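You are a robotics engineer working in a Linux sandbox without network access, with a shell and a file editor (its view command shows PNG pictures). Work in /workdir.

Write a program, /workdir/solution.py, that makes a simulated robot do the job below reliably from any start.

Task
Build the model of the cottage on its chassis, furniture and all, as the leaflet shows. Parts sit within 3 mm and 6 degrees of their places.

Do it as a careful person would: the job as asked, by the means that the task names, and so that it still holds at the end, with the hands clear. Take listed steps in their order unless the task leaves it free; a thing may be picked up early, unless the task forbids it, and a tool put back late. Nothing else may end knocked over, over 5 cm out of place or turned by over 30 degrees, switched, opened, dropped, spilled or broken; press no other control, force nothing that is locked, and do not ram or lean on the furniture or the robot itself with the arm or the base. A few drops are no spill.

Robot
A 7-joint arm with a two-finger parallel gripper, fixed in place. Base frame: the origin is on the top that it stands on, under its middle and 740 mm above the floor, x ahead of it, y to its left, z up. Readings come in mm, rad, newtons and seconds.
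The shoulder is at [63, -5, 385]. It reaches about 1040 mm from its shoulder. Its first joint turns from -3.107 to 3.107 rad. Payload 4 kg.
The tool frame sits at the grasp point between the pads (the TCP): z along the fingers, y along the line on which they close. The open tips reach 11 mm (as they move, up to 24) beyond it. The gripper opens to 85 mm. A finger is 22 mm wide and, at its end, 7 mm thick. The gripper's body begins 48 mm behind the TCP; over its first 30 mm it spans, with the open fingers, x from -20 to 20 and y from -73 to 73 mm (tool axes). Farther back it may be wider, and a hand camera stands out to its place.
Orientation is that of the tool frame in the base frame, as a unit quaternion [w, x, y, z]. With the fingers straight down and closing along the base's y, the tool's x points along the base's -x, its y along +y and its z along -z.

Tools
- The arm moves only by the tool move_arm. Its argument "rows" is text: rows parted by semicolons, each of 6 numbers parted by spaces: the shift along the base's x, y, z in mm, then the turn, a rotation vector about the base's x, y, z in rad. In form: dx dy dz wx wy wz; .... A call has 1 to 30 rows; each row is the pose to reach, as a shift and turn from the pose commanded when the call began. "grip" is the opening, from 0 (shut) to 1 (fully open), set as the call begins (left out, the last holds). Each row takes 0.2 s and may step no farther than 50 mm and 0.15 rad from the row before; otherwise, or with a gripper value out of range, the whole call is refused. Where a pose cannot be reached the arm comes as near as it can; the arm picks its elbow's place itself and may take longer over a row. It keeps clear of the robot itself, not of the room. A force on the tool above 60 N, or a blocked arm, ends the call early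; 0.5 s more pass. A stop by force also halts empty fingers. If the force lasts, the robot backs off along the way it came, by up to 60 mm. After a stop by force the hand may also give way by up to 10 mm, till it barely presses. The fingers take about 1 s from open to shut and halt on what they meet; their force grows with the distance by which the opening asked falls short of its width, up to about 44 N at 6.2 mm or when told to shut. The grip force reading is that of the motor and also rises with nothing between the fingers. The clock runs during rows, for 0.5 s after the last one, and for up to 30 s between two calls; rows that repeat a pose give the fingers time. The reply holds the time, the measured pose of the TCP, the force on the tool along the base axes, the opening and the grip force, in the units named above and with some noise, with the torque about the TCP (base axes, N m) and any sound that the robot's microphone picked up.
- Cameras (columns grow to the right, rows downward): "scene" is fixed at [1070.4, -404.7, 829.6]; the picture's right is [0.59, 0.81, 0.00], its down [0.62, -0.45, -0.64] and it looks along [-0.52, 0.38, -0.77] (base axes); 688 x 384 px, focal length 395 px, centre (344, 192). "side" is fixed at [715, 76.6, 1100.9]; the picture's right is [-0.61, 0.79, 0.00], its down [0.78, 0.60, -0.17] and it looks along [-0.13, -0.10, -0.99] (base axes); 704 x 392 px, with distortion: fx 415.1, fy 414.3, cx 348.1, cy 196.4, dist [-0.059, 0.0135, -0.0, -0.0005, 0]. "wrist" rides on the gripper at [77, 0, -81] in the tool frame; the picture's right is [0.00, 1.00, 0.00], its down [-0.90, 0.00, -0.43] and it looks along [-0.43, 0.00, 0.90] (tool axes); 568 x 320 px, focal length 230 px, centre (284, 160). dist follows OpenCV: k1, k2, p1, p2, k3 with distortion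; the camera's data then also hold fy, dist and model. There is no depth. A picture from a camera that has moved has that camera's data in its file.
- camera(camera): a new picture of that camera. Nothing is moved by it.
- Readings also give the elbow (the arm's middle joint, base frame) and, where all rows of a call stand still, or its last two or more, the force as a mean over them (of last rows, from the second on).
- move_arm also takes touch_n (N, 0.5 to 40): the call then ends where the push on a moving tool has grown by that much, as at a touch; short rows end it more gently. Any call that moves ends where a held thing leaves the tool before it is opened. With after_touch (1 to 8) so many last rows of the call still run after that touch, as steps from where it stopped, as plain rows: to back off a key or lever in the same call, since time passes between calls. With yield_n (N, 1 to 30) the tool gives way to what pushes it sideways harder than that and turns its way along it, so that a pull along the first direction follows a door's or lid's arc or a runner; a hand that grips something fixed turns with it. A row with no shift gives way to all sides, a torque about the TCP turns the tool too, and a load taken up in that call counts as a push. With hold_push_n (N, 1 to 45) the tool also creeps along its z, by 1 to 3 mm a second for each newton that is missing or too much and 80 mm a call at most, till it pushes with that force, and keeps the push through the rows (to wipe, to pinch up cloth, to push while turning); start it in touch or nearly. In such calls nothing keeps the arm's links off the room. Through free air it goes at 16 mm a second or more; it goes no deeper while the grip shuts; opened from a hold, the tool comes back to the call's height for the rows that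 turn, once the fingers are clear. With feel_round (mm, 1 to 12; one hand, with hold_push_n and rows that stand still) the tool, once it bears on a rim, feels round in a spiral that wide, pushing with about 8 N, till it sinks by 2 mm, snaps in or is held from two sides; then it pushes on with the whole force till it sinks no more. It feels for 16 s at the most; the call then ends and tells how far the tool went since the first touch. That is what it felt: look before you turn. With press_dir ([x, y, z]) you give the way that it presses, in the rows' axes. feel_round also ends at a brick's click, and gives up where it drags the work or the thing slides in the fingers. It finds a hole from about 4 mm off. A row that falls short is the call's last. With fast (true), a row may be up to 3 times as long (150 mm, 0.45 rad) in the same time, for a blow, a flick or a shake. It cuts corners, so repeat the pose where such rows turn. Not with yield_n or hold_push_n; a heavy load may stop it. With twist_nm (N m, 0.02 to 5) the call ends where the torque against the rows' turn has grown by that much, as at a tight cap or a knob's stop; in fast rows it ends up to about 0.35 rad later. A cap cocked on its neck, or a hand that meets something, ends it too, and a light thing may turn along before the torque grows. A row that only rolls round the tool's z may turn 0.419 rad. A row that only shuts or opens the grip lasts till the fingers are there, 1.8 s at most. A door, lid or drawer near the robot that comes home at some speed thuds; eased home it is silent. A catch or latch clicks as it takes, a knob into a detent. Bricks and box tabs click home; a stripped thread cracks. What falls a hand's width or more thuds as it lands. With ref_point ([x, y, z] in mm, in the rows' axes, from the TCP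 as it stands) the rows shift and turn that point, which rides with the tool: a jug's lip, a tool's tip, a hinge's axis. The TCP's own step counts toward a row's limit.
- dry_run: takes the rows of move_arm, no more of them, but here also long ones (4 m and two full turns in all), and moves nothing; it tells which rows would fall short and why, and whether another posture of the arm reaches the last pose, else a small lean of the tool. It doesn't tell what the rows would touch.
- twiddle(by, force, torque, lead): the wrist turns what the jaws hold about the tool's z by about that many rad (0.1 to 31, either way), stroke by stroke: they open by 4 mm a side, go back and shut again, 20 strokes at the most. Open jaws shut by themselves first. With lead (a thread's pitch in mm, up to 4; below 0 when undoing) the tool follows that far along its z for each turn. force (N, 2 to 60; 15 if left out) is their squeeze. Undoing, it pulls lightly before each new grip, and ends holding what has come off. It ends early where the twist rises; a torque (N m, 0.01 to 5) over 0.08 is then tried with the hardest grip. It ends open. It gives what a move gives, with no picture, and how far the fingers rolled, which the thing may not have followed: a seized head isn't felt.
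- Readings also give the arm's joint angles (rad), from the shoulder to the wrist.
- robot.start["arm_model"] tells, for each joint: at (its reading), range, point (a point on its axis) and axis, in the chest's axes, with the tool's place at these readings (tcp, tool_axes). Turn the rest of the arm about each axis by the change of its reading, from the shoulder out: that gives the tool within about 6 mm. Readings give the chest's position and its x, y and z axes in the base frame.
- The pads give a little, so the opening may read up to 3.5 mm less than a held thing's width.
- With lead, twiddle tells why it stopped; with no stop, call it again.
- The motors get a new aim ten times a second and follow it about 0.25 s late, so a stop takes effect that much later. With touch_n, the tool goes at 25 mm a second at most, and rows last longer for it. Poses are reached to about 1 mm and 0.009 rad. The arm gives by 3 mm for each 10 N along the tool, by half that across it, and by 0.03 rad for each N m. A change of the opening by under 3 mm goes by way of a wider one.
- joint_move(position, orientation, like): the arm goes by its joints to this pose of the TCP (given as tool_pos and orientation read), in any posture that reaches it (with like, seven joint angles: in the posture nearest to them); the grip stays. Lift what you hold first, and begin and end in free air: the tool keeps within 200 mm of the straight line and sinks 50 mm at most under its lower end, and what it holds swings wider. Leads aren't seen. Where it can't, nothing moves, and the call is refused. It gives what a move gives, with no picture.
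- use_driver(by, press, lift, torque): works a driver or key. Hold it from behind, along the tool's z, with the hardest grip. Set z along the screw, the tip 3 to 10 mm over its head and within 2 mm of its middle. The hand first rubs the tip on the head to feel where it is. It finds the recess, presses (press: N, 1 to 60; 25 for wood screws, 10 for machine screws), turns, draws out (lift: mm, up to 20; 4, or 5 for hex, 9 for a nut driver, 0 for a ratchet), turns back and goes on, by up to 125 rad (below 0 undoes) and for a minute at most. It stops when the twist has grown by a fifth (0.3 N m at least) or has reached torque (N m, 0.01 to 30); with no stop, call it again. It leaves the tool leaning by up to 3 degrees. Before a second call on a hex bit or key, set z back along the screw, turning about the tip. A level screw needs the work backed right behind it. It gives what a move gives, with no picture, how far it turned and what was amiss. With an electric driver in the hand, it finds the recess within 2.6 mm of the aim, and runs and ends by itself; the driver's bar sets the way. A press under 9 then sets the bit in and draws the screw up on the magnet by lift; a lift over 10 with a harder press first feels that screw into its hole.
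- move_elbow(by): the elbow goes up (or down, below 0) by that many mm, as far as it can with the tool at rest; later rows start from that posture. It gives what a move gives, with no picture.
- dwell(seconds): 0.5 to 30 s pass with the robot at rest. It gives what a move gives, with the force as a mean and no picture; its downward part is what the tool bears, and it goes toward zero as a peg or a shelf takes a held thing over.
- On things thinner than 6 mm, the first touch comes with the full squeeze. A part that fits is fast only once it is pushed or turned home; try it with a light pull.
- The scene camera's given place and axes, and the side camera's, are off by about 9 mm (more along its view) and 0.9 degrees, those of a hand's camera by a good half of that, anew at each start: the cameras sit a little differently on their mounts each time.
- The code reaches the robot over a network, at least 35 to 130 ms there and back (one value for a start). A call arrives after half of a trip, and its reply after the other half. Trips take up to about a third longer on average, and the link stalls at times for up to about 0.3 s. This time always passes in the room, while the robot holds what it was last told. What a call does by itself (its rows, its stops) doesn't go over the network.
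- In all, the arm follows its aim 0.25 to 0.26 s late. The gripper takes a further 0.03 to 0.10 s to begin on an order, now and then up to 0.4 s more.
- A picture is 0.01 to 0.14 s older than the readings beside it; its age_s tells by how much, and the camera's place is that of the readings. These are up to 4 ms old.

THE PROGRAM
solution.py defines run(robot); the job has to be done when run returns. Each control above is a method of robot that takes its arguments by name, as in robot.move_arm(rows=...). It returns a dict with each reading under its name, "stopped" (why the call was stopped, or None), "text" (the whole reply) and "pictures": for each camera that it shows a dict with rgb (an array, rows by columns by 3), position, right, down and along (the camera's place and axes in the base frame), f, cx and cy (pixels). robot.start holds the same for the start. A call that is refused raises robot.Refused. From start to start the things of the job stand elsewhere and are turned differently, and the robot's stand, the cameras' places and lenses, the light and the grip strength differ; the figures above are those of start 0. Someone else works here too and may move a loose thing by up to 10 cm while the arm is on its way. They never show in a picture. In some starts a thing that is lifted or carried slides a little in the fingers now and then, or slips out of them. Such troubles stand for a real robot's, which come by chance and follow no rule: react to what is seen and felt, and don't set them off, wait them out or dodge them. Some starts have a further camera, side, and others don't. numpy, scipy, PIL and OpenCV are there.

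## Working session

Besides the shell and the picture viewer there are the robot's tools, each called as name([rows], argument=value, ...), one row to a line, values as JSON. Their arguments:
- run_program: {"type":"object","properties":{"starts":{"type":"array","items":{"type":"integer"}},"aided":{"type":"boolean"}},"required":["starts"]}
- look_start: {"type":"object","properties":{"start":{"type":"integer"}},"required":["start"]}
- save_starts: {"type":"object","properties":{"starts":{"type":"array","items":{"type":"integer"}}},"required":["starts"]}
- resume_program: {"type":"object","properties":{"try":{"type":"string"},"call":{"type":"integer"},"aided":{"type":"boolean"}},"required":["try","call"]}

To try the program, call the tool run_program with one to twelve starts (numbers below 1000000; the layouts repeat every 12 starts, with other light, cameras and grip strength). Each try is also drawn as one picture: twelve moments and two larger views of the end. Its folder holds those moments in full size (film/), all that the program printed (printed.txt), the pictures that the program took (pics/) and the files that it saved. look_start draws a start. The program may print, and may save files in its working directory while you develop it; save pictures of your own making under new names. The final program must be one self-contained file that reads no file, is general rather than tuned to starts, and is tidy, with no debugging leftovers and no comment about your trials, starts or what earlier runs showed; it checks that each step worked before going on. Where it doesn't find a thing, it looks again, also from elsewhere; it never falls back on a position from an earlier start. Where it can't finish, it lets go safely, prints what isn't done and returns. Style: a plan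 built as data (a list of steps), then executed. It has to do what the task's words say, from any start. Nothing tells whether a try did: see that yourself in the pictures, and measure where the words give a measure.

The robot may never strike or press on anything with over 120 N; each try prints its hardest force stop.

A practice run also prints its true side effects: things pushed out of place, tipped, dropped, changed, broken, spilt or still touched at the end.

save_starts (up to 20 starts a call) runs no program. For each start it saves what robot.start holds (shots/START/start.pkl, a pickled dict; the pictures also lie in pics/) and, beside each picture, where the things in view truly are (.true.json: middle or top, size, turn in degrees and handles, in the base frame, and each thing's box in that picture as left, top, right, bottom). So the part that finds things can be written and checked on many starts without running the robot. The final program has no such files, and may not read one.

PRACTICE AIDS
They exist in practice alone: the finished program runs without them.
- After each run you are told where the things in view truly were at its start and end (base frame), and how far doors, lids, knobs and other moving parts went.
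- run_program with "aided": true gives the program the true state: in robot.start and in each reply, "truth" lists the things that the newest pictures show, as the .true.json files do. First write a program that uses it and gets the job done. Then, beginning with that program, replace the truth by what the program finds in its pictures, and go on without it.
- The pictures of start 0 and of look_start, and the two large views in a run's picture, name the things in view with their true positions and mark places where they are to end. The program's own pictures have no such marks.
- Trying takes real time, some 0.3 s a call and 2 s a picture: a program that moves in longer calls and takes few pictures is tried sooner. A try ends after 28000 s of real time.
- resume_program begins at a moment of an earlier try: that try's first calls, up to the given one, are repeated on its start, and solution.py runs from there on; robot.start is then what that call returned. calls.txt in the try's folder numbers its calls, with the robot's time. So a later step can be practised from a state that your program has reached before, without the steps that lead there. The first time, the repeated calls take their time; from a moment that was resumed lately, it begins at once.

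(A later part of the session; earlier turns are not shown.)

```bash
cd /workdir; cat src/s9_builder.py
```

```text
# ---------------------------------------------------------------- building

DOWNWARD = [0, 0, -1]
ATTEMPTS = 22
ROUNDS = 3


def seated(body, goal):
    """Whether a part is at its goal pose: down all round, and neither aside nor askew."""
    rise = (apply(body.pose, body.shape.corners) - apply(goal, body.shape.corners))[:, 2]
    aside = np.linalg.norm((body.middle - apply(goal, body.shape.middle))[:2])
    return rise.mean() < 2 and rise.max() < 3.5 and aside < 2.7 and gap(body.pose, goal)[1] < 5


class Builder(Site):
    """Carries out the steps of the plan."""

    def __init__(self, robot):
        super().__init__(robot)
        self.misses = []

    def owner(self, name):
        """The name of the thing that a part stands in, or its own."""
        return next((key for key, thing in self.things.items() if name in thing.riders), name)

    def part(self, name):
        thing = self.things[self.owner(name)]
        return thing.rider(name) if name in thing.riders else thing.whole()

    def goals(self, step):
        return [Body(step.kind.shape, T) for T in twins(self.house.pose @ flat(*step.place), step.kind.symmetry)]

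    def planner(self, step, part):
        return Planner(self.arm, step.kind, part, self.goals(step), self.bodies(step.name), self.table, self.misses)

    def in_place(self, step):
        """Whether a loose part turns out to sit in its place; then it counts as built in."""
        for goal in self.goals(step):
            if seated(self.part(step.name), goal.pose):
                del self.things[step.name]
                self.house.riders[step.name] = Body(goal.shape, inverse(self.house.pose) @ goal.pose)
                return True
        return False

    def approach(self, step):
        """Hover over the part as it is now seen; gives the carry planned for it, or None if there is no hold to be had."""
        for _ in range(4):
            before = self.part(step.name)
            carry = self.planner(step, before).plan()
            if not carry:
                return None
            trace("plan", lean_of(carry.hold.grasp(before)), lean_of(carry.goal @ carry.hold.tool), carry.hold.width, carry.hold.skew, carry.lift[-1], carry.to, carry.goal[2, 2])  # dev
            self.arm.set_fingers(carry.hold.wide)
            self.travel(backed(carry.hold.grasp(before), HOVER))
            if not self.sight(self.owner(step.name), self.look()):
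                self.relocate(self.owner(step.name))
                if max(gap(self.part(step.name).pose, before.pose)) < 4:
                    self.travel(backed(carry.hold.grasp(before), HOVER))
            if max(gap(self.part(step.name).pose, before.pose)) < 4:
                return carry
        raise Trouble("it does not stay where it is seen")

    def lose(self, step, last):
        """Strike a part from the things whose place is known."""
        owner, self.arm.lost = self.owner(step.name), last
        if owner == step.name:
            del self.things[owner]
        else:
            del self.things[owner].riders[step.name]
            self.things[owner].symmetry = 1

    def take(self, step, carry):
        """Grip the part and lift it free."""
        arm, hold, owner, part = self.arm, carry.hold, self.owner(step.name), self.part(step.name)
        grasp = hold.grasp(part)
        for T in (backed(grasp, 28), grasp):
            if not arm.go(T, touch_n=8):
                break
            arm.settle()
        if gap(arm.now, grasp)[0] < 4:
            arm.set_fingers(0)
        trace("grip", six(arm.now, grasp), arm.opening, hold.width)  # dev
        if abs(arm.opening - hold.width) > 3.5:
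            arm.set_fingers(hold.wide)
            arm.go(backed(arm.aim, HOVER), step=15)
            self.relocate(owner)
            if max(gap(self.part(step.name).pose, part.pose)) < 2.5:
                self.misses.append(grasp)
                if len(self.misses) % 2 == 0:
                    self.lose(step, part.pose)
            raise Trouble("the fingers did not close on it")
        self.hold, arm.held_width = hold, arm.opening
        arm.held = Body(part.shape, hold.centred(inverse(arm.now) @ hold.aligned(part)))
        self.lose(step, part.pose)
        first, *later = [shifted(arm.aim, by) for by in carry.lift]
        if not arm.follow(line(arm.aim, first, 5) + through(first, *later)):
            raise Trouble("it does not come free")

    def tool_for(self, T, rise=0.0, shift=(0, 0, 0)):
        """The tool pose that puts the held part at a pose, or above and beside it (along the chassis' axes)."""
        return shifted(raised(T, rise), self.house.pose[:3, :3] @ shift) @ inverse(self.arm.held.pose)

    def height_over(self, T):
        return self.load(self.arm.now).pose[2, 3] - T[2, 3]

    def let_go(self):
        arm = self.arm
        arm.held = None
        arm.follow([arm.aim] * 2, opening=self.hold.loose)
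        arm.go(backed(arm.aim, HOVER), step=15)
        arm.settle(8)

    def put_down(self, step, stop):
        """Stand the held part on the table."""
        arm = self.arm
        self.travel(self.tool_for(stop, 45))
        self.look()
        arm.settle()
        arm.follow(line(arm.aim, self.tool_for(stop, 14), 8) + line(self.tool_for(stop, 14), self.tool_for(stop, -4), 2), touch_n=4)
        trace("put", six(self.load(arm.now).pose, stop), bool(arm.reply["stopped"]))  # dev
        if self.height_over(stop) > 20:
            arm.go(raised(arm.aim, 40))
            raise Trouble("something is in the way on the table")
        self.things[step.name] = Thing(step.kind.shape, stop, step.kind.symmetry)
        self.let_go()

    def set_aside(self, step):
        """Stand the held part on the table, so that it can be taken afresh."""
        stop = self.planner(step, self.load(self.arm.now)).stop_for(self.hold)
        if stop is None:
            raise Trouble("there is no room to put it down")
        self.put_down(step, stop)

    def line_up(self, step, place):
        """Bring the held part to just above its place, by sight of both."""
        arm, house, shape = self.arm, self.house, step.kind.shape
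        low = step.depth + 12
        high = max(house.whole().shape.high[2] + 24 - Body(shape, place).bounds[0][2], low + 5)
        for _ in range(3):
            before = house.pose
            self.travel(self.tool_for(house.pose @ place, high, np.add(step.aside, step.peek)))
            if not self.sight("chassis", self.look()):
                self.relocate("chassis")
                if not self.planner(step, self.load(arm.now)).room_to_leave(Body(shape, house.pose @ place), self.hold):
                    raise Trouble("this hold no longer suits its place")
                if max(gap(house.pose, before)) > 3:
                    continue
                self.travel(self.tool_for(house.pose @ place, high, step.aside))
            over, near = [self.tool_for(house.pose @ place, rise, step.aside) for rise in (high, low)]
            arm.go(over)
            if arm.go(near, touch_n=8) and self.sight("chassis", self.look(), 0.2, 60):
                arm.go(self.tool_for(house.pose @ place, low - 2))
                arm.settle()
                return
            trace("TROUBLE no way down")  # dev
            arm.go(over, step=15)
        raise Trouble("the way down to its place is not clear")

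    def seat(self, step, goal):
        """Lower the part into its place, and feel for that where it stops short; False if it stays on the rim."""
        arm = self.arm
        arm.follow(line(arm.aim, self.tool_for(goal, -2), 2), touch_n=4)
        first = self.height_over(goal)
        trace("down", six(self.load(arm.now).pose, goal), bool(arm.reply["stopped"]))  # dev
        arm.follow([arm.aim] * 4, hold_push_n=12, press_dir=DOWNWARD, **({"feel_round": 2.5} if first > 1.8 else {}))
        trace("push", six(self.load(arm.now).pose, goal), arm.reply["text"].split("\n")[-1][-130:] if first > 1.8 else "")  # dev
        last = self.height_over(goal)
        return last < step.depth - 4 or first - last > step.depth - 2

    def inspect(self, step, place):
        """Look at the part that was let go, from above and from the side, and note whether it sits in its place."""
        shape, views = self.things.pop(step.name).shape, [self.look()]
        self.house.riders[step.name] = Body(shape, place)
        self.sight("chassis", views[0])
        goal, others = self.house.pose @ place, self.bodies(step.name)
        centre = goal @ pose(shape.middle)
        starts = [(0, 0), (5, 0), (step.depth, 0)] + ([(5, 4), (5, -4)] if shape.high[0] > 40 else [])
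        starts = [raised(centre @ pose(rot=about("y", tilt)), rise) @ pose(-shape.middle) for rise, tilt in starts]
        for yaws, enough in (((90, 65, 115, 270, 245, 295), 0.45), ((30, 150, 210, 330), 0.3)):
            views += self.look_at(apply(centre, (0, 0, 0.6 * shape.middle[2])), 250, yaw_of(goal) + np.array(yaws), 20)
            fits = [fit(views, Body(shape, T), others, (1, 1, 3, 2, 3, 1.5), centre) for T in starts]
            best = max(fits, key=lambda found: found.share + 0.08 * seated(Body(shape, found.pose), goal))
            trace("sits", np.array([f.share for f in fits]), best.count, six(best.pose, goal), seated(Body(shape, best.pose), goal), len(views), "true", truth_off(Body(shape, goal), goal))  # dev
            if best.share > enough * step.kind.clarity and seated(Body(shape, best.pose), goal):
                return
        self.lose(step, goal)
        if best.share > 0.45:
            self.things[step.name] = Thing(shape, best.pose, step.kind.symmetry)
        raise Trouble("it does not sit in its place")

    def insert(self, step, place):
        """Set the held part into a place on the chassis, and let go of it."""
        self.line_up(step, place)
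        if not self.seat(step, self.house.pose @ place):
            self.arm.go(raised(self.arm.aim, 20), shifted(raised(self.arm.aim, 25), self.house.pose[:3, :3] @ step.aside), step=5)
            raise Trouble("it does not go into its place")
        self.things[step.name] = Thing(step.kind.shape, self.house.pose @ place, step.kind.symmetry)
        self.let_go()

    def draw(self, shove):
        """Feel for the top of a part, and draw it along with a light push on it."""
        arm, above = self.arm, raised(shove.start, 6)
        arm.follow(line(arm.aim, above, 4) + line(above, raised(shove.start, -4), 2), touch_n=3)
        trace("pressed", arm.now[:3, 3] - shove.start[:3, 3], bool(arm.reply["stopped"]))  # dev
        for aim in line(shove.start, shifted(shove.start, shove.shift), 25):
            start = arm.aim
            free = arm.follow([start] * 2 + line(start, at_height(aim, start[2, 3]), 5), hold_push_n=6, press_dir=DOWNWARD)
            trace("dragged", arm.now[:3, 3] - shove.start[:3, 3], np.array(arm.reply["ft_force"]), arm.reply["stopped"])  # dev
            if not free or np.hypot(*arm.reply["ft_force"][:2]) > 12 or start[2, 3] - arm.now[2, 3] > 14:
                break

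    def shove(self, step):
        """Slide a part that offers no hold into the open, with the shut fingers."""
        arm, part = self.arm, self.part(step.name)
        shove = self.planner(step, part).shove()
        if shove is None:
            keep_state(self, step.name, None)  # dev
            raise Stuck("there is no way to take hold of it")
        trace("shove", shove.bearing, shove.start[:3, 3], lean_of(shove.start), shove.shift)  # dev
        self.misses.append(flat(*part.middle[:2], 0, np.degrees(np.arctan2(*shove.shift[1::-1]))))
        arm.set_fingers(0)
        self.travel(backed(shove.start, HOVER))
        if arm.go(backed(shove.start, 15), touch_n=4):
            arm.settle()
            if shove.bearing:
                self.draw(shove)
            elif arm.go(shove.start, step=4, touch_n=4):
                arm.go(shifted(shove.start, shove.shift), step=5, touch_n=8)
                trace("pushed", arm.now[:3, 3] - shove.start[:3, 3], arm.reply["stopped"])  # dev
        self.lose(step, shifted(part.pose, (arm.now - shove.start)[:3, 3] * (1, 1, 0)))
        arm.go(backed(arm.aim, 20), step=5)

    def move(self, step):
        """Bring the part one stage on: into its place, to a stop from which that is easier, or into the open."""
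        carry = self.approach(step)
        if not carry:
            return self.shove(step)
        place = inverse(self.house.pose) @ carry.goal
        self.take(step, carry)
        if carry.to == "table":
            self.put_down(step, carry.goal)
        else:
            self.insert(step, place)
        if carry.to == "place":
            self.inspect(step, place)

    def recover(self, step):
        """Find a part that has slipped from the fingers; it may have fallen right into its place."""
        arm = self.arm
        trace("FALLEN", arm.now[:3, 3])  # dev
        arm.go(backed(arm.aim, 40), step=15)
        arm.go(arm.lifted(arm.aim, 200), step=20, opening=FULL_OPENING)
        self.find_fallen(step.name, Thing(step.kind.shape, arm.lost, step.kind.symmetry))

    def carry_out(self, step):
        """Bring one part into its place, from whatever state the last attempt has left it in."""
        trace("=====", step.name, self.arm.reply["time_s"], time.process_time())  # dev
        self.misses = []
        for _ in range(ATTEMPTS):
            checkpoint(self, step)  # dev
            try:
                if self.arm.held:
                    self.set_aside(step)
                elif self.owner(step.name) not in self.things:
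                    self.recover(step)
                elif not self.in_place(step):
                    self.move(step)
            except Stuck:
                raise
            except (Trouble, ValueError, self.arm.robot.Refused) as trouble:
                print(f"{step.name}: {trouble}; trying again")
                trace("TROUBLE", trouble)  # dev
                if not isinstance(trouble, Trouble): import traceback; trace("TROUBLE CRASH", traceback.format_exc()[-600:].replace("\n", "|"))  # dev
                if "nowhere" in str(trouble): return give_up(self, step)  # dev
            except Exception: import traceback; trace("TROUBLE CRASH", traceback.format_exc()[-600:].replace("\n", "|")); return give_up(self, step)  # dev
            if self.owner(step.name) == "chassis":
                return
        return give_up(self, step)  # dev
        raise Trouble(f"the {step.name} would not go into its place")

    def build(self, left):
        """Work off a list of steps; a part that is stuck waits for the others of its stage, and is then looked at anew."""
        put_off = collections.Counter()
        while left:
            step = left[0]
            if put_off[step.name]:
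                self.lose(step, self.part(step.name).pose)
            try:
                self.carry_out(step)
            except Stuck as trouble:
                trace("TROUBLE", trouble)  # dev
                put_off[step.name] += 1
                if put_off[step.name] == ROUNDS - 1: give_up(self, left.pop(0)); continue  # dev
                if put_off[step.name] == ROUNDS:
                    raise Trouble(f"{step.name}: {trouble}") from None
                left.insert(sum(other.stage == step.stage for other in left), step)
            left.pop(0)

    def withdraw(self):
        """Lower anything still held until it bears on something, let go of it, and raise the hand clear."""
        arm = self.arm
        with contextlib.suppress(Trouble):
            if arm.held:
                arm.go(raised(arm.aim, -self.load(arm.aim).bounds[0][2] - 3), step=10, touch_n=4)
                self.let_go()
        arm.go(arm.lifted(arm.aim, SAFE_HEIGHT))


def run(robot):
    global REC  # dev
    robot = REC = Recorder(robot)  # dev
    watchdog(95)  # dev
    builder, left = Builder(robot), list(PLAN)
    try:
        left = resume(builder) or left  # dev
        if RESUME: builder.find_chassis = builder.find_leaflet = builder.find_parts = lambda: None  # dev
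        builder.find_chassis()
        builder.find_leaflet()
        builder.find_parts()
        builder.build(left)
    except (Trouble, ValueError, robot.Refused) as trouble:
        print(f"Stopped: {trouble}. Not in place: {', '.join(step.name for step in left)}.")
    builder.withdraw()
    trace("END", len(left), builder.arm.reply["time_s"], time.process_time())  # dev
```

```bash
cd /workdir; cat src/s7_plans.py
```

```text
# ---------------------------------------------------------------- what stands on the table, and ways to take it

HOVER = 70.0
RISES = (15, 25, 35, 45, 60, 80, 105)
WIDEST = 79.0
MOST_LEAN = 70.0
DRAG, FINGER_FRICTION = 0.47, 0.58


@dataclass(eq=False)
class Thing:
    """Something on the table, with the parts that stand in it (by name, as bodies in its frame)."""
    shape: Shape
    pose: np.ndarray
    symmetry: int = 1
    riders: dict = field(default_factory=dict)

    def rider(self, name):
        return Body(self.riders[name].shape, self.pose @ self.riders[name].pose)

    def pieces(self, *without):
        return [Body(self.shape, self.pose)] + [self.rider(name) for name in self.riders if name not in without]

    def whole(self):
        return Body(joined(self.shape, *self.riders.values()), self.pose)


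class Table:
    """Where in an area the table is known to be: between the kit's bodies, and where the views show it bare."""
    CELL = 5.0

    def __init__(self, area, views, kit, others):
        self.frame = area.frame @ pose((area.xs[0], area.ys[0], 0))
        size = tuple(int((high - low) / self.CELL) for low, high in (area.xs, area.ys))
        bare = shown = np.zeros(size[::-1], np.float32)
        for view in views:
            free = np.float32(Canvas(view, CHASSIS, kit + others).free * (view.all_rays()[..., 2] < -0.4))
            bare = bare + view.warp(free * (likeness(view, ["table"])[0] > 0.02), self.frame, self.CELL, size)
            shown = shown + view.warp(free, self.frame, self.CELL, size)
        known = np.uint8(cv2.blur(bare - 0.6 * shown, (3, 3)) > 0.1)
        cv2.fillConvexPoly(known, cv2.convexHull(np.int32(self.cells(np.vstack([body.cloud for body in kit])))), 2)
        hidden = ndimage.binary_closing(known, iterations=5) & (shown < 0.7)
        patches = ndimage.label(ndimage.binary_opening(known | hidden, iterations=3))[0]
        known = np.pad(patches == patches[known == 2].max(), 1)
        self.depth = (ndimage.distance_transform_edt(known) - ndimage.distance_transform_edt(~known)) * self.CELL

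    def cells(self, points):
        return apply(inverse(self.frame), points)[..., :2] / self.CELL + 0.5

    def within(self, points):
        """How far points lie inside the known table (below 0: outside)."""
        return lookup(self.depth, self.cells(points) + 1) - self.CELL / 2


def backed(T, by):
    return shifted(T, -by * T[:3, 2])


def turned(T, degrees, centre):
    """The pose turned round the upright through a point."""
    return flat(*centre[:2], 0, degrees) @ pose((-centre[0], -centre[1], 0)) @ T


def twins(T, symmetry):
    """The poses in which a part looks as it does in this one."""
    return [T @ flat(0, 0, 0, yaw) for yaw in range(0, 360, 360 // symmetry)]


def nearest_twin(T, symmetry, to):
    return min(twins(T, symmetry), key=lambda twin: gap(twin, to)[1])


def lean_of(tool):
    return np.degrees(np.arccos(np.clip(-tool[2, 2], -1, 1)))


@dataclass(eq=False)
class Hold:
    """A way to hold a part: the tool's pose in the part's frame, the width between the pads, how much wider they
    open for it, and the angle by which the closing fingers turn the part where it stands."""
    tool: np.ndarray
    width: float
    cost: float
    spare: float = 16.0
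    skew: float = 0.0

    @property
    def wide(self):
        return int(min(self.width + self.spare + abs(self.skew), FULL_OPENING))

    @property
    def loose(self):
        return int(min(self.width + 6, FULL_OPENING))

    def aligned(self, part):
        return turned(part.pose, self.skew, part.middle) if self.skew else part.pose

    def grasp(self, part):
        return self.aligned(part) @ self.tool

    def centred(self, seen):
        """A part's pose in the tool frame, with only those departures from this hold that the pads allow."""
        off = seen @ self.tool
        return nudge(np.r_[off[:3, 3] * (1, 0, 1), rotvec(off) * (0, 1, 0)]) @ inverse(self.tool)


def tool_axes(axis, flip, lean):
    """The tool's axes in a part's frame, with the pads closing along one of the part's axes."""
    closing = {"x": about("z", 90), "y": np.eye(3), "z": about("x", 90)}[axis]
    return closing @ about("z", flip) @ about("y", lean) @ DOWN


@functools.lru_cache(maxsize=None)
def holds(kind):
    """The holds with which a part can be set into its place."""
    found = []
    for grip, flip, lean in itertools.product(kind.grips, (0, 180), range(-60, 61, 5)):
        R = tool_axes(grip.axis, flip, lean)
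        tips = np.array([grip.x, grip.y, grip.tips + 11 * abs(np.sin(np.radians(lean)))]) + 8 * R[:, 2] * (1, 1, 0)
        found += [Hold(twin @ pose(tips - R[:, 2] * tip_reach(grip.width), R), grip.width, grip.cost)
                  for twin in twins(np.eye(4), 4)[:1 + (kind.symmetry == 4)]]
    return found


def pinches(kind):
    """Points round which the pads may meet opposite faces of a part, each with the axis and the width."""
    yield from ((np.array([grip.x, grip.y, grip.tips + 8]), grip.axis, grip.width) for grip in kind.grips)
    thin = np.ptp(kind.shape.corners[:, 1]) < 7
    for corners in [kind.shape.corners] + [solid.corners for solid in kind.shape.solids] * bool(thin):
        size, middle = np.ptp(corners, axis=0), (corners.min(0) + corners.max(0)) / 2
        ticks = [np.linspace(10 - span / 2, span / 2 - 10, 3 + 2 * (span > 100)) if span > 22 else [0] for span in size]
        for k in np.flatnonzero((size <= WIDEST) & (size > (0 if corners is kind.shape.corners else 25))):
            for shift in itertools.product(*[[0] if i == k else along for i, along in enumerate(ticks)]):
                yield middle + shift, "xyz"[k], size[k]


@functools.lru_cache(maxsize=None)
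def odd_holds(kind):
    """Holds from all round, for a part that has fallen over."""
    pad = np.array([(x, 0, z) for x in np.arange(-10, 11, 2.0) for z in np.arange(-23, 0, 2.0)])
    part, found = Body(kind.shape, np.eye(4)), []
    for (point, axis, width), lean, bite in itertools.product(pinches(kind), range(0, 360, 15), (8, 2, -1, -4, -8)):
        R = tool_axes(axis, 0, lean)
        for aside in (0, 7, -7) if axis == "x" and width > 25 else (0,):
            tips = pose(point + R[:, 2] * bite + R[:, 0] * aside, R)
            tool = backed(tips, tip_reach(width))
            touch = np.all([kind.shape.distance(apply(tips, pad + (0, side * (width / 2 - 2.1), 0))) < 0
                            for side in (1, -1)], axis=0)
            if touch.sum() >= 5 and part.clearance(Body(fingers(int(width) + 5), tool)) > 0.5:
                lever = np.linalg.norm(np.cross(apply(tips, pad[touch].mean(0)) - kind.shape.middle, R[:, 1]))
                cost = 10 + lever / 4 + 150 / touch.sum() + max(width - 72, 0)
                found += [Hold(tool @ flat(0, 0, 0, flip), width, cost, spare=11) for flip in (0, 180)]
    return found


@dataclass(eq=False)
class Rest:
    """A pose in which a part can be stood, the quarter turns it takes to right it, and whether it needs a slot for that."""
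    pose: np.ndarray
    rank: int
    wobbly: bool


def rests(shape):
    size = shape.high - shape.low
    for k, degrees in ((0, 0), (0, 90), (0, -90), (1, 90), (1, -90)):
        R = about("xy"[k], degrees)
        corners = (shape.corners - shape.middle) @ R.T
        feet = corners[corners[:, 2] < corners[:, 2].min() + 0.5, :2]
        if not degrees or min(*feet.max(0), *-feet.min(0)) > 2:
            yield Rest(pose((0, 0, -corners[:, 2].min()) - R @ shape.middle, R),
                       bool(degrees) + bool(degrees and size[k] > WIDEST), np.ptp(corners[:, 2]) > 20 * size.min())


@dataclass(eq=False)
class Carry:
    """How a part gets on from where it lies: the hold, the shifts that lift it free, and its end pose; that is its
    "place", a stop on the "table", or a stop on end in the "slot" of its place."""
    hold: Hold
    lift: list
    goal: np.ndarray
    to: str


@dataclass(eq=False)
class Shove:
    """How the shut fingers slide a part: from where, by what shift, and whether they bear on its top to do so."""
    start: np.ndarray
    shift: np.ndarray
    bearing: bool


class Planner:
    """Finds carries for a part among the other bodies: to one of its goal poses, or first to a stop.
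    It keeps away from the misses, tool poses in which the fingers have failed to get hold."""

    def __init__(self, arm, kind, part, goals, bodies, table, misses=()):
        self.arm, self.kind, self.part, self.goals = arm, kind, part, goals
        self.bodies, self.table, self.misses = bodies, table, misses
        self.rests = list(rests(kind.shape))
        for name in ("room_to_take", "room_to_leave", "way_out", "stops", "leads_on"):
            setattr(self, name, functools.lru_cache(maxsize=None)(getattr(self, name)))

    def plan(self):
        return self.direct(self.part, 32) or self.relay() or self.direct(self.part, np.inf)

    def room_to_take(self, part, hold):
        """The hand's clearance on its way to a hold; 0 where it has too little, or does not reach."""
        grasp, least = hold.grasp(part), np.inf
        missed = any(max(gap(nearest_twin(grasp, 2, miss), miss)) < 12 for miss in self.misses)
        if missed or not (self.arm.reaches(grasp) and self.arm.reaches(backed(grasp, HOVER))):
            return 0
        for by, bodies in ((0, []), (0, [part]), (0, self.bodies), (25, [part, *self.bodies]), (HOVER, self.bodies)):
            least = min(least, room([Body(hand(hold.wide), backed(grasp, by))], bodies))
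            if least < 1.8:
                return 0
        return least * (room([Body(hand(int(hold.width)), grasp)], self.bodies) > 0.5)

    def room_to_leave(self, end, hold):
        """The hand's clearance where it lets go of a part and backs off; 0 where it has too little."""
        release, least = end.pose @ hold.tool, np.inf
        if not all(map(self.arm.reaches, (release, raised(release, 45), raised(release, 90), backed(release, HOVER)))):
            return 0
        for T in (release, raised(release, 30), backed(release, 30), backed(release, HOVER)):
            least = min(least, room([Body(hand(hold.loose), T)], self.bodies))
            if least < 1.5:
                return 0
        return least

    def way_out(self, part, hold):
        """The shifts that lead the held part up from among its neighbours, stepping aside where need be, or None."""
        needs = [min(3, part.clearance(body) - 1) for body in self.bodies]
        queue, seen = [(0, [(0, 0, 0)])], set()
        while queue and len(seen) < 150:
            effort, way = heapq.heappop(queue)
            x, y, level = way[-1]
            if way[-1] in seen:
                continue
            seen.add(way[-1])
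            moved = Body(part.shape, shifted(hold.aligned(part), (x, y, RISES[level])))
            tool = moved.pose @ hold.tool
            if ((level > 4 or self.arm.reaches(tool)) and room([Body(hand(int(hold.width)), tool)], self.bodies) > 2
                    and all(moved.clearance(body) > (3 if x or y else need) for body, need in zip(self.bodies, needs))):
                if level == len(RISES) - 1:
                    last = next(k for k, place in enumerate(way) if place[:2] == (x, y))
                    return [np.array([x, y, RISES[level]]) for x, y, level in way[:last + 1]]
                heapq.heappush(queue, (effort - 1, way + [(x, y, level + 1)]))
                for dx, dy in ((15, 0), (-15, 0), (0, 15), (0, -15)) if level <= 4 else ():
                    heapq.heappush(queue, (effort + 1, way + [(x + dx, y + dy, level)]))
        return None

    def strain(self, part, hold, end):
        """What a carry costs for its tight places and for the turning of the wrist; inf where it is not open."""
        least = self.room_to_leave(end, hold)
        least = least and min(least, self.room_to_take(part, hold))
        if not least or self.way_out(part, hold) is None:
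            return np.inf
        rolls = np.array([self.arm.polar(T)[5] for T in (self.arm.aim, hold.grasp(part), end.pose @ hold.tool)])
        return (3 * max(6 - least, 0) + 0.2 * np.linalg.norm(self.way_out(part, hold)[-1][:2])
                + 0.004 * np.abs(np.diff(rolls)).sum() + 0.3 * (np.abs(rolls[1:]) - 160).clip(0).sum())

    def offers(self, part, some_holds, some_rests):
        """Pairs of a hold and a rest to end in, each with its price for the hold, the rank and the leans; cheapest first."""
        found = []
        for hold in some_holds:
            first = lean_of(hold.grasp(part))
            for rest in some_rests if first <= MOST_LEAN else ():
                if (last := lean_of(rest.pose @ hold.tool)) <= MOST_LEAN:
                    found.append((60 * rest.rank + hold.cost + 0.2 * (first + last), hold, rest))
        return sorted(found, key=lambda offer: offer[0])

    def direct(self, part, limit):
        """The cheapest carry straight to a goal, or None if there is none under the limit."""
        best = None
        for price, hold, _ in self.offers(part, holds(self.kind), self.rests[:1]):
            for goal in self.goals:
                if price < limit and (cost := price + self.strain(part, hold, goal)) < limit:
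                    limit, best = cost, Carry(hold, self.way_out(part, hold), goal.pose, "place")
        return best

    def stops(self, rest):
        """The part in one of its rests, turned all ways, on the roomiest spots of the table or else along its slot."""
        shape, spots = self.kind.shape, self.arm.shoulder * (1, 1, 0) + lattice(725, 25)
        if rest.wobbly:
            found = [Body(shape, T @ rest.pose) for x in (0, 24, -24) for T in twins(self.goals[0].pose @ flat(x, 0), 2)]
            return [stop for stop in found if room([stop], self.bodies) > -1]
        inside = self.table.within(spots)
        free = np.min([body.distance(spots + (0, 0, z)) for body in self.bodies for z in (8, 80)], axis=0)
        merit = (np.minimum(free, 80) + np.minimum(inside, 30) - 0.05 * np.linalg.norm(spots - self.part.middle, axis=1)
                 - 0.1 * np.abs(np.linalg.norm((spots - self.arm.shoulder)[:, :2], axis=1) - 520))
        merit[(inside < 5) | (free < 15)] = -np.inf
        found = []
        for _ in range(8):
            spot = spots[merit.argmax()]
            merit[np.linalg.norm(spots - spot, axis=1) < 55] = -np.inf
            for yaw in range(0, 360, 30):
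                stop = Body(shape, flat(*spot[:2], 0, yaw_of(self.goals[0].pose) + yaw) @ rest.pose)
                if self.table.within(stop.cloud).min() > -15 and all(stop.clearance(body) > 12 for body in self.bodies):
                    found.append(stop)
        return found

    def turnings(self, part, below):
        """The holds that can be had on a part, each with a rest under some rank in which it can set the part down."""
        options = [*holds(self.kind), *(odd_holds(self.kind) if part.pose[2, 2] < 0.99 else ())]
        if part.pose[2, 2] > 0.99 and part.bounds[0][2] < 2:
            options += [replace(hold, skew=skew, cost=hold.cost + 0.6 * abs(skew))
                        for hold in options for skew in (12, -12, 24, -24)]
        for _, hold, rest in self.offers(part, options, [rest for rest in self.rests if rest.rank < below]):
            if room([Body(hand(hold.loose), rest.pose @ hold.tool)], []) > 1.5 and self.room_to_take(part, hold):
                yield hold, rest

    def leads_on(self, stop, rank):
        """Whether the part can be brought on from a stop: to a goal, or to a more upright rest."""
        return bool(next(self.turnings(stop, rank), None) if rank else self.direct(stop, 32))

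    def relay(self):
        """A carry to the most upright stop that leads on, or None."""
        part, tries = self.part, collections.Counter()
        for hold, rest in self.turnings(part, 1 if part.pose[2, 2] > 0.99 else 3):
            tries[rest] += 1
            stops = self.stops(rest) if tries[rest] <= (80 if rest.wobbly else 8) else []
            for cost, stop in sorted([(self.strain(part, hold, stop), stop) for stop in stops], key=lambda item: item[0])[:12]:
                if cost < np.inf and self.leads_on(stop, rest.rank):
                    return Carry(hold, self.way_out(part, hold), stop.pose, "slot" if rest.wobbly else "table")
        return None

    def stop_for(self, hold):
        """A pose on the table for the part that is in the hand, as upright as may be and best one that leads on, or None."""
        stops = [(rest.rank, len(self.arm.swing(self.arm.aim, stop.pose @ hold.tool)), stop)
                 for rest in self.rests if not rest.wobbly and lean_of(rest.pose @ hold.tool) <= MOST_LEAN + 5
                 for stop in self.stops(rest) if self.room_to_leave(stop, hold)]
        stops.sort(key=lambda item: item[:2])
        return next(itertools.chain((stop.pose for rank, _, stop in stops[:24] if self.leads_on(stop, rank)),
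                                    (stop.pose for _, _, stop in stops)), None)

    def openness(self, part):
        """How free the space would be round and over a part, from 0 to 2, if it came to lie on what is under its middle."""
        level = ground(part.middle + lattice(12, 24), self.bodies).min()
        patch = part.cloud[::4] * (1, 1, 0) + (0, 0, level)
        return sum(np.min([body.distance(patch + (0, 0, rise)) for body in self.bodies], axis=0).clip(0, rise).mean() / rise
                   for rise in (20, 55))

    def slides(self, way):
        """The shifts by which the part can slide along a way, if need be uphill, each with the openness there."""
        part, rise, found = self.part, 2.0, []
        needs = [min(2, part.clearance(body) - 1) for body in self.bodies]
        least = [min(self.table.within(part.middle), 25), min(self.table.within(part.cloud).min(), 0) - 20]
        for far in range(5, 201, 5):
            moved = (Body(part.shape, shifted(part.pose, far * way + (0, 0, rise + more))) for more in (0, 1.5, 3))
            moved = next((it for it in moved if all(it.clearance(body) > need for body, need in zip(self.bodies, needs))), None)
            if not moved or self.table.within(moved.middle) < least[0] - 6 or self.table.within(moved.cloud).min() < least[1]:
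                break
            rise = moved.middle[2] - part.middle[2]
            if far % 20 == 0:
                found.append((self.openness(moved) - far / 1000, far * way + (0, 0, rise - 2)))
        return sorted(found, key=lambda slide: -slide[0])

    def sweeps(self, start, shift, least):
        """Whether the shut fingers reach a pose, and have room to come down there and go on by a shift."""
        way = [backed(start, HOVER), backed(start, 25), start, *line(start, shifted(start, shift), 15)]
        return (all(self.arm.reaches(T) and abs(self.arm.polar(T)[5]) < 165 for T in (way[0], way[2], way[-1]))
                and all(room([Body(hand(0), T)], self.bodies) > least for T in way[::-1]))

    def draw_for(self, shift):
        """A shove in which the shut fingers bear on the part and draw it along, where they would not slip, or None."""
        part, eye = self.part, self.part.middle + (0, 0, 2000)
        rays = unit(part.middle + lattice(part.shape.radius, part.shape.radius / 12) - eye)
        depth, face = part.shape.cast(part.local(eye), rays @ part.pose[:3, :3])
        normals = part.shape.normals.reshape(-1, 3)[face] @ part.pose[:3, :3].T
        firm = (face >= 0) & (normals @ unit((0, 0, 1) - DRAG * unit(shift * (1, 1, 0))) > np.cos(np.arctan(FINGER_FRICTION)))
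        tops = eye + rays[firm] * depth[firm, None]
        tops = tops[np.argsort(np.linalg.norm((tops - part.middle - 5 * unit(shift))[:, :2], axis=1))]
        tops = tops[np.geomspace(1, len(tops), 6).astype(int) - 1] if len(tops) > 20 else []
        yaws = yaw_of(self.goals[0].pose) + np.arange(0, 360, 30)
        for top, lean, yaw in itertools.product(tops, (0, 12, 25), yaws):
            R = about("z", yaw) @ about("y", lean) @ DOWN
            press = pose(top, R) @ pose((10 * np.sign(R[2, 0].round(2)), 0, -tip_reach(0)))
            if self.sweeps(press, shift, 3):
                return Shove(press, shift, True)
        return None

    def push_for(self, shift):
        """A shove in which the shut fingers come down behind the part and push it along, or None."""
        part, way = self.part, unit(shift * (1, 1, 0))
        behind = np.arange(part.shape.radius + 20, 0, -1.5)
        for height, lean, yaw in itertools.product(np.arange(part.bounds[0][2] + 2.5, part.bounds[1][2] - 2, 3), (0, 15), (0, 90, 180, 270)):
            R = about("z", np.degrees(np.arctan2(way[1], way[0])) + yaw) @ about("y", lean) @ DOWN
            tips = pose(np.r_[part.middle[:2], height + 11 * abs(R[2, 0])], R) @ pose((0, 0, -tip_reach(0)))
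            gaps = np.array([part.clearance(Body(fingers(0), shifted(tips, -by * way))) for by in behind])
            if gaps.min() < -2.4:
                start = shifted(tips, -behind[max(np.argmax(gaps < 3.5) - 1, 0)] * way)
                if self.sweeps(start, shift * (1, 1, 0) + 4 * way, 1.6):
                    return Shove(start, shift * (1, 1, 0) + 4 * way, False)
        return None

    def shove(self):
        """A shove that brings the part into the open, if it can be to where it offers a hold; None if there is none."""
        headings = [flat(*self.part.middle[:2], 0, yaw_of(self.goals[0].pose) + yaw) for yaw in range(0, 360, 8)]
        ways = [T[:3, 0] for T in headings if all(max(gap(T, miss)) > 20 for miss in self.misses)]
        slides = sorted([slide for way in ways for slide in self.slides(way)[:3]], key=lambda slide: -slide[0])
        second_best = None
        for _, shift in slides[:40]:
            offers_hold = next(self.turnings(Body(self.part.shape, shifted(self.part.pose, shift)), 3), None)
            if (offers_hold or not second_best) and (shove := self.draw_for(shift) or self.push_for(shift)):
                if offers_hold:
                    return shove
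                second_best = shove
        return second_best
```

```bash
cd /workdir; cat src/s3_kit.py; cat dev/rec.py dev/build.py dev/tr.py dev/st.sh dev/ev.py; ls runs/024_start184
```

```text
# ---------------------------------------------------------------- the kit (origins: middle of the underside)

DECK = 46.0
TAB = 10.0
FLOOR = DECK - TAB
SQUARE = [(1, 1), (1, -1), (-1, 1), (-1, -1)]


@dataclass(frozen=True)
class Grip:
    """Where the pads take a part: their middle, the height of their tips, the axis they close on, the width."""
    x: float
    y: float
    tips: float
    axis: str
    width: float
    cost: float = 0.0


@dataclass(frozen=True, eq=False)
class Kind:
    """A part's shape, its grips, how many turns of it look alike, and how clearly its edges show once it is in place."""
    shape: Shape
    grips: list
    symmetry: int = 1
    clarity: float = 1.0


def panel(tab, spans, paint="lime", **faces):
    faces = faces or {"front": "green", "back": "beige"}
    return Shape(box(tab / 2, 3, (0, TAB)), *[box(x, 3, (TAB, top), paint, **faces) for x, top in spans])


def panel_grips(top, *places):
    return [Grip(x, 0, max(top - bite, TAB + 6), "y", 6, 3 * rank + cost)
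            for rank, x in enumerate(places) for bite, cost in ((31, 0), (24, 4))]


BED = Kind(Shape(box(23.8, 18.8, (0, 22.8), "brown"), box((-23.8, -21), 18.8, (22.8, 36), "brown"),
                 box((-21, 23.6), 18.5, (22.8, 24.4), "blue"), box((-19.3, -10.2), (2.4, 16.8), (24.4, 27.7), "white"),
                 box((-19.3, -10.2), (-16.8, -2.4), (24.4, 27.7), "white"), spacing=3),
           [Grip(0, 0, 13.5, "y", 38), Grip(0, 0, 13.5, "x", 48, 4)])
KITCHEN = Kind(Shape(box(29, (-20, -2), (0, 33), "white"), box((11, 29), (-2, 20), (0, 33), "white"),
                     box((-29, 31), (-20, -1), (33, 35), "counter"), box((11.5, 31), (-1, 21), (33, 35), "counter"),
                     box((-12, 8), (-16.3, -1), (35, 35.1)), spacing=3),
               [Grip(-6, -10.5, 14, "y", 19), Grip(1, -10, 14, "x", 60, 4), Grip(19, 0.5, 14, "y", 41, 8)])
SOFA = Kind(Shape(box(22.7, 9.8, (0, 20.7), "orange"), box(22.7, (4.5, 9.8), (20.7, 32.3), "orange"),
                  *[box(x, (-9.8, 4.5), (20.7, 26.4), "orange") for x in ((18.6, 22.7), (-22.7, -18.6))], spacing=3),
            [Grip(0, 0, 13, "y", 20), Grip(0, 0, 13, "x", 46, 4)])
WINDOW = Kind(Shape(box(25.8, (-11.3, 1.3), (0, 37.7), "white", front="other"),
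                    box(20.3, (1.3, 9.2), (0, 37.7), "white"), box(25.8, (9.2, 12), (0, 29.5)), spacing=3),
              [Grip(0, 0.35, 14, "y", 23.3), Grip(0, -12, 16, "x", 52, 25)])
STAIR = Kind(Shape(box(14, 12, (0, 14), "brown"), box(14, (-4, 12), (14, 22), "brown"),
                   box(14, (4, 12), (22, 30), "brown"), spacing=3),
             [Grip(0, 0, 13, "x", 28)], clarity=0.65)
CHIMNEY = Kind(Shape(box(7, 7, (0, 34), "stone"), box(8.5, 8.5, (34, 38), "dark"), spacing=3),
               [Grip(0, 0, 18, "y", 17)], symmetry=4)
PORCH_ROOF = Kind(Shape(gable((-28, 28), 60, 6.5, 9.5, 28.5), box(16, 40, (0, 6.5))),
                  [Grip(0, y, 9, "x", 55, abs(y) / 4) for y in (0, 18, -18)], symmetry=2)
MAIN_ROOF = Kind(Shape(gable((-100, 100), 60, 7, 9, 28), box(88, 44, (0, 7)), box((-70, 30), 20, (15, 45), "other"),
                       gable((-72.3, 32.5), 22.8, 45, 47.3, 53.2), box((55, 77), 11, (20, 39), "dark"),
                       hollow(66, 0, 14, 14, 39), spacing=5),
                 [Grip(x, 0, 27, "y", 44, abs(x) / 5) for x in (0, 15, -20, -40)])
POST = Kind(Shape(box(5, 5, (0, 78), "brown"), spacing=3),
            [Grip(x, 0, tips, "y", 10, abs(x) / 2 + cost) for x in (0, 4, -4) for tips, cost in ((49, 0), (58, 4))], symmetry=4)
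LONG_WALL = Kind(panel(150, [(95, 78)]), panel_grips(78, 0, 25, -25))
NOTCHED_WALL = Kind(panel(130, [((-95, -6), 78), ((-6, 36), 40), ((36, 95), 78)]), panel_grips(78, -22, -40, 52))
END_WALL = Kind(panel(60, [(44.5, 78)]), panel_grips(78, 0, 20, -20))
ENTRANCE_WALL = Kind(panel(50, [(44.5, 78)]), panel_grips(78, 0, 20, -20))
PARTITION = Kind(panel(40, [(44.5, 70)], "cream", top="cream"), panel_grips(70, 0, 20, -20))
RAILING = Kind(panel(56, [(39, 38)], "brown", top="brown"), panel_grips(38, 0, 15, -15), symmetry=2)

POCKETS = [(0, 48, 150, 6), (0, -48, 130, 6), (-92, 0, 6, 60), (-24, 0, 6, 40), (92, 0, 6, 50), (152, 0, 6, 56),
           (-59, 0, 48, 38), (54, 30, 46, 20), (15, -32, 58, 18), (35, -21, 18, 40),
           *[(131 + 21 * i, 46 * j, 10, 10) for i, j in SQUARE]]
TOW_BAR = [unseen(box((-138, -134), 2, (16, 43))),
           *[unseen(box((0, 46), 1.7, (31, 34.5))).moved(flat(-137, 0, 0, yaw)) for yaw in (36, -36)]]
CHASSIS = Shape(box((-147, 179), (-89.3, 73), (0, 16), top="gravel"), hollow(131, -71.3, 28, 24, 16, 7),
                box((-100, 163), 57, (FLOOR, DECK), "wood"), *[hollow(*pocket, DECK) for pocket in POCKETS],
                *TOW_BAR)
ROBOT_STAND = Shape(box((-125, 124), (-130, 220), (72, 101)), box(80, 80, (0, 72)), box((-95, -25), (130, 200), (101, 900)),
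                    box((5, 115), 55, (101, 330)), spacing=12)
BEHIND_BENCH = Shape(box(2000, (340, 2000), (0, 2000)), spacing=500)
PAGE = pose((0, 0, 2), about("x", 60))
LEAFLET = Shape(box(211, (0, 299), (-2, 0)).moved(PAGE), box((75, 197), (10, 72), (0, 0.1), "dark").moved(PAGE), spacing=8)
# The print on the leaflet's page, as blots: middle, half width, half height, darkness.
BLOTS = [(-80, 279, 125, 10, 1.0), (-132, 213, 52, 22, 1.8), (2, 212, 42, 22, 1.0), (138, 205, 34, 20, 0.8),
         (-134, 124, 32, 26, 1.3), (2, 124, 40, 24, 1.0), (138, 124, 32, 26, 1.4),
         (-134, 38, 34, 24, 1.0), (2, 45, 48, 30, 2.4), (136, 41, 68, 34, 2.8)]


@dataclass(frozen=True)
class Step:
    """One part: its stage in the leaflet, its place on the chassis (x, y, z, yaw), how deep it goes in there, how far
    aside it comes down, from where the hand looks past it, and the holder that it waits in with its place there."""
    stage: int
    name: str
    kind: Kind
    place: tuple
    depth: float = TAB
    aside: tuple = (0, 0, 0)
    peek: tuple = (0, 0, 0)
    holder: str = ""
    slot: tuple = (0, 0)


PLAN = [
    Step(2, "sofa", SOFA, (54, 30, FLOOR, 0)),
    Step(2, "kitchen", KITCHEN, (15, -21, FLOOR, 0)),
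    Step(2, "bed", BED, (-59, 0, FLOOR, 0)),
    Step(3, "entrance wall", ENTRANCE_WALL, (92, 0, FLOOR, 90), holder="rack", slot=(57, -25, 8)),
    Step(3, "end wall", END_WALL, (-92, 0, FLOOR, -90), holder="rack", slot=(-57, -25, 8)),
    Step(3, "partition", PARTITION, (-24, 0, FLOOR, 90), holder="rack", slot=(-57, -80, 8)),
    Step(4, "notched wall", NOTCHED_WALL, (0, -48, FLOOR, 0), aside=(0, -4, 0), holder="rack", slot=(0, 30, 8)),
    Step(4, "long wall", LONG_WALL, (0, 48, FLOOR, 180), aside=(0, 4, 0), holder="rack", slot=(0, 85, 8)),
    Step(5, "railing", RAILING, (152, 0, FLOOR, 90), holder="rack", slot=(57, -80, 8)),
    *[Step(5, f"post {n + 1}", POST, (131 + 21 * i, 46 * j, FLOOR, 0), aside=(0, 2 * j, 0), holder="post stand",
           slot=(22 * i, 22 * j, 8)) for n, (i, j) in enumerate(SQUARE)],
    Step(5, "window", WINDOW, (15, -53.15, FLOOR + 40, 0), depth=38),
    Step(6, "porch roof", PORCH_ROOF, (131, 0, FLOOR + 71.5, 0), depth=6.5),
    Step(6, "main roof", MAIN_ROOF, (0, 0, FLOOR + 71.5, 0), depth=7, peek=(0, -130, 0)),
    Step(7, "steps", STAIR, (131, -71.3, 9, 0), depth=7, aside=(0, -3, 0)),
    Step(7, "chimney", CHIMNEY, (66, 0, FLOOR + 100, 0)),
]


def holder(name, half):
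    """A wooden block with a slot for the foot of each part that waits in it."""
    feet = [(step.slot[:2], np.ptp(step.kind.shape.solids[0].corners, axis=0)[:2]) for step in PLAN if step.holder == name]
    return Shape(box(half, half, (0, 18), "wood"), *[hollow(*at, *size, 18) for at, size in feet], spacing=5)


HOLDERS = {"rack": (holder("rack", 105), 1), "post stand": (holder("post stand", 40), 4)}
SEARCH_ORDER = ["rack", "main roof", "post stand", "porch roof", "bed", "sofa", "steps", "window", "kitchen", "chimney"]


# ---------------------------------------------------------------- the hand (tool frame)

DOWN = np.diag([-1.0, 1.0, -1.0])
MOUNT = pose((77, 0, -82), about("y", -25.5) @ about("z", 90))


def tip_reach(opening):
    """How far the finger tips stand out beyond the TCP."""
    return np.sqrt(57.15 ** 2 - (opening / 2 - 5.4) ** 2) - 32.5


@functools.lru_cache(maxsize=None)
def fingers(opening):
    a, tip = opening / 2, tip_reach(opening)
    crank = np.radians(33) - np.arcsin((a - 5.4) / 57.15)
    y, z = 37.5 + 32 * np.cos(crank), 32 * np.sin(crank) - 83
    links = np.array([(8, -93), (y, z - 7), (y, z + 4), (a + 32, tip - 47), (a + 13, tip - 39), (a + 2, tip - 39)])
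    right = [box(11, (a, a + 7.5), (tip - 38, tip)),
             Solid((-13.5, 13.5), [(a + 2, tip - 50), (a + 31, tip - 57), (a + 31, tip - 45), (a + 10, tip - 16)], "other"),
             Solid((-20, 20), links[ConvexHull(links).vertices], "other")]
    return Shape(*right, *[solid.moved(flat(0, 0, 0, 180)) for solid in right], spacing=6)


@functools.lru_cache(maxsize=None)
def hand(opening):
    return Shape(*fingers(opening).solids, box(20, 45, (-78, -48)), box(44, 44, (-310, -78)),
                 box((40, 102), 17, (-115, -68)), box((-77, -37), 22, (-132, -78)), box((40, 102), 50, (-178, -128)),
                 spacing=9)

import pickle, time, os


DROP_CHANCE, MOST_DROPS, SEED = @DROPS@
RESUME = @RESUME@


class Recorder:
    def __init__(self, robot):
        self.robot, self.start, self.Refused = robot, robot.start, robot.Refused
        self.n, self.step = 0, None
        self.fuse, self.drops, self.truth, self.seen = None, 0, [], {}
        self.rng = np.random.default_rng(int(sum(robot.start['joint angles']) * 1e3 + 1e5) + (0 if RESUME else int(robot.start['pictures']['scene']['rgb'].sum())) + SEED)
        odds = np.array([3 * DROP_CHANCE if s.stage == 4 else DROP_CHANCE if s.holder == 'rack' else 0.5 if s.holder else 1.0 for s in PLAN]) + 1e-9
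        self.chosen = list(self.rng.choice([s.name for s in PLAN], MOST_DROPS, replace=False, p=odds / odds.sum()))
        self.file = open('calls.pkl', 'wb')
        pickle.dump(('start', {}, robot.start), self.file)

    def inject(self, kw):
        """Practice only: open the fingers at a random row of a carry."""
        if 'grip' in kw:
            late = 13 if self.rng.random() < 0.6 else 40
            self.fuse = int(self.rng.integers(4, late)) if kw['grip'] == 0 and self.fresh() and STEP_NOW in self.chosen else None
            return None
        if self.fuse is None or 'hold_push_n' in kw: return None
        rows = kw['rows'].split(';')
        if self.fuse >= len(rows):
            self.fuse -= len(rows); return None
        k, self.fuse = self.fuse, None
        v = np.array([r.split() for r in rows], float)
        base = v[k - 1] if k else np.zeros(6)
        width = self.last['grip_width']
        if k: self.move_arm(**{**kw, 'rows': ';'.join(rows[:k])}, plain=1)
        rest = [np.r_[r[:3] - base[:3], rotvec(rotation(r[3:]) @ rotation(base[3:]).T)] for r in v[k:k + 2]]
        self.move_arm(rows=';'.join(' '.join(f'{x:.5f}' for x in r) for r in rest), grip=min((width + 4) / 85, 1), plain=1)
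        self.drops += 1
        trace('INJECTED', k)
        return {**self.last, 'stopped': 'the held thing left the tool'}

    def fresh(self):
        new, self.step = self.step != STEP_NOW, STEP_NOW
        return new

    def __getattr__(self, name):
        def call(**kw):
            if name == 'move_arm' and not kw.pop('plain', 0) and (r := self.inject(kw)): return r
            self.n += 1
            r = getattr(self.robot, name)(**kw)
            pickle.dump((name, kw, r), self.file); self.file.flush()
            if 'grip_width' in r: self.last = r
            if r.get('truth'):
                self.truth = r['truth']
                self.seen.update({(t['name'], i if t['name'] == 'porch post' else 0): t for i, t in enumerate(t for t in sorted(self.truth, key=lambda t: t['name'] != 'porch post'))})
            return r
        return call


TRACE = open('trace.txt', 'w')
REC = STEP_NOW = None


def trace(*a):
    global STEP_NOW
    if a[0] == '=====': STEP_NOW = a[1]
    def f(x):
        if isinstance(x, (float, np.floating)): return f'{x:.2f}'
        if isinstance(x, np.ndarray): return '[' + ' '.join(f'{v:.2f}' for v in x.ravel()) + ']'
        return str(x)
    TRACE.write(f'#{REC.n if REC else 0} ' + ' '.join(f(x) for x in a) + '\n'); TRACE.flush()


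def six(A, B):
    """A relative to B, in B's axes: mm and degrees."""
    D = inverse(B) @ A
    return np.r_[D[:3, 3], np.degrees(rotvec(D))]


def truth_off(body, frame):
    """Truth's centre (in the frame's axes), yaw and tilt of the nearest like-sized thing, relative to a body."""
    truth = [t for t in (getattr(REC, 'truth', None) or [])] if REC and 'truth' in REC.__dict__ else []
    size = np.sort(body.shape.high - body.shape.low)
    truth = [t for t in truth if np.abs(np.sort(t['size']) - size).max() < 7]
    if not truth: return '-'
    t = min(truth, key=lambda t: np.linalg.norm(t['centre'] - body.middle))
    return np.r_[(t['centre'] - body.middle) @ frame[:3, :3], (t['yaw'] - yaw_of(body.pose) + 45) % 90 - 45, t['tilt']].round(1)


def watchdog(minutes):
    import signal

    def stop(*_):
        trace('WATCHDOG')
        print('watchdog'); os._exit(3)
    signal.signal(signal.SIGALRM, stop); signal.alarm(int(minutes * 60))


def keep_state(site, name, spot):
    state = {k: (t.pose, {n: b.pose for n, b in t.riders.items()}) for k, t in site.things.items()}
    with open('states.pkl', 'ab') as f:
        pickle.dump(dict(n=REC.n, lost=site.arm.lost, step=name, spot=spot, things=state, truth=REC.truth, table=site.table and vars(site.table)), f)


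def give_up(site, step):
    trace('GIVEN UP', step.name); print('GIVEN UP', step.name)
    keep_state(site, step.name, None)
    if site.arm.held: raise Trouble('given up with it in the hand')


def checkpoint(site, step):
    if site.arm.held: return
    things = {k: (t.pose, {n: b.pose for n, b in t.riders.items()}, t.symmetry) for k, t in site.things.items()}
    arm = site.arm
    with open('resume.pkl', 'ab') as f:
        pickle.dump(dict(n=REC.n, step=step.name, things=things, lost=arm.lost, mount=arm.lens.mount, cast=arm.lens.cast, table=site.table and vars(site.table),
                         least=site.least_height, bounds=[b.pose for b in arm.out_of_bounds], truth=REC.truth), f)
    trace('checkpoint')


def resume(site):
    if not RESUME: return None
    run, n = RESUME
    with open(f'/workdir/runs/{run}/resume.pkl', 'rb') as f:
        while (st := pickle.load(f))['n'] != n: pass
    steps = {s.name: s for s in PLAN}
    fixed = {'robot': ROBOT_STAND, 'chassis': CHASSIS, 'leaflet': LEAFLET, **{h: v[0] for h, v in HOLDERS.items()}}
    site.things = {k: Thing(fixed.get(k) or steps[k].kind.shape, T, sym, {m: Body(steps[m].kind.shape, P) for m, P in riders.items()}) for k, (T, riders, sym) in st['things'].items()}
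    arm = site.arm
    site.table = Table.__new__(Table); vars(site.table).update(st['table'])
    arm.lost, arm.lens.mount, arm.lens.cast, site.least_height = st['lost'], st['mount'], st['cast'], st['least']
    arm.out_of_bounds = [Body(BEHIND_BENCH, T) for T in st['bounds']]
    REC.n, REC.last = n, arm.reply
    trace('calibrated', 1.0, site.house.pose[:3, 3], yaw_of(site.house.pose), six(arm.lens.mount, MOUNT))
    return PLAN[list(steps).index(st['step']):][:RESUME_STEPS]


RESUME_STEPS = @STEPS@
import sys,glob
final='final' in sys.argv
text=''.join(open(f).read()+'\n' for f in sorted(glob.glob('/workdir/src/s*.py')))
if final: text=''.join(l for l in text.splitlines(True) if not l.rstrip().endswith('# dev'))
else: text+=open('/workdir/dev/rec.py').read().replace('@DROPS@',sys.argv[1] if len(sys.argv)>1 else '0, 0, 0').replace('@RESUME@',repr((sys.argv[2],int(sys.argv[3]))) if len(sys.argv)>2 else 'None').replace('@STEPS@',sys.argv[4] if len(sys.argv)>4 else '99')
text=text.rstrip()+'\n'
compile(text,'solution.py','exec'); open('/workdir/solution.py','w').write(text); print(len(text.splitlines()),'lines')
import sys,re
run=sys.argv[1]; a=int(sys.argv[2]) if len(sys.argv)>2 else 0; b=int(sys.argv[3]) if len(sys.argv)>3 else 99999
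skip=set(sys.argv[4].split(',')) if len(sys.argv)>4 else set()
for l in open(f'/workdir/runs/{run}/trace.txt'):
    w=l.split()
    if len(w)<2 or not w[0].startswith('#'): continue
    if a<=int(w[0][1:])<=b and w[1] not in skip: print(re.sub(r'(-?\d+\.\d\d)',lambda m:(f'{float(m.group(1)):.1f}' if abs(float(m.group(1)))>1.5 else m.group(1)),l.rstrip())[:170])
#!/bin/bash
# st.sh RUN step [skip-regex]: the trace of one step
awk -v s="$2" '/=====/{on=index($0,"===== " s)>0} on' /workdir/runs/$1/trace.txt | grep -Ev " (${3:-checkpoint|elbow})" | sed -E 's/(-?[0-9]{2,})\.[0-9]+/\1/g; s/([1-9]\.[0-9])[0-9]/\1/g' | cut -c1-150
import sys,re,glob
import numpy as np
def vecs(l): return [np.array(x.split(),float) for x in re.findall(r'\[([-\d. ]+)\]',l)]
for d in sorted(glob.glob(f'/workdir/runs/{sys.argv[1]}*')):
    print('--',d.split('/')[-1]); step=''; last=None; out=[]
    for l in open(d+'/trace.txt'):
        w=l.split()
        if len(w)<2: continue
        if w[1]=='=====': step=' '.join(w[2:-1]); last=None
        elif w[1]=='hold' and 'true [' in l:
            t=vecs(l)[-1]
            if (np.abs(t[:3]).max()>3 or t[4]>2) and (last is None or np.abs(t-last).max()>1.5): out.append(f'{w[0]} {step} true {t.round(0).astype(int)}'); last=t
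        elif w[1]=='sight' and float(l.split('[')[0].split()[-3])<0.4 and int(l.split('[')[0].split()[-2])>=30: out.append(f'{w[0]} {step} lost {" ".join(l.split("[")[0].split()[2:])}')
        elif w[1] in('TROUBLE','SHORT'): out.append(f'{w[0]} {step} '+' '.join(w[2:]).split('chest')[0][:110])
    print('; '.join(out[:int(sys.argv[2])]))
calls.txt
film.png
printed.txt
resume.pkl
solution.py
states.pkl
trace.txt
```

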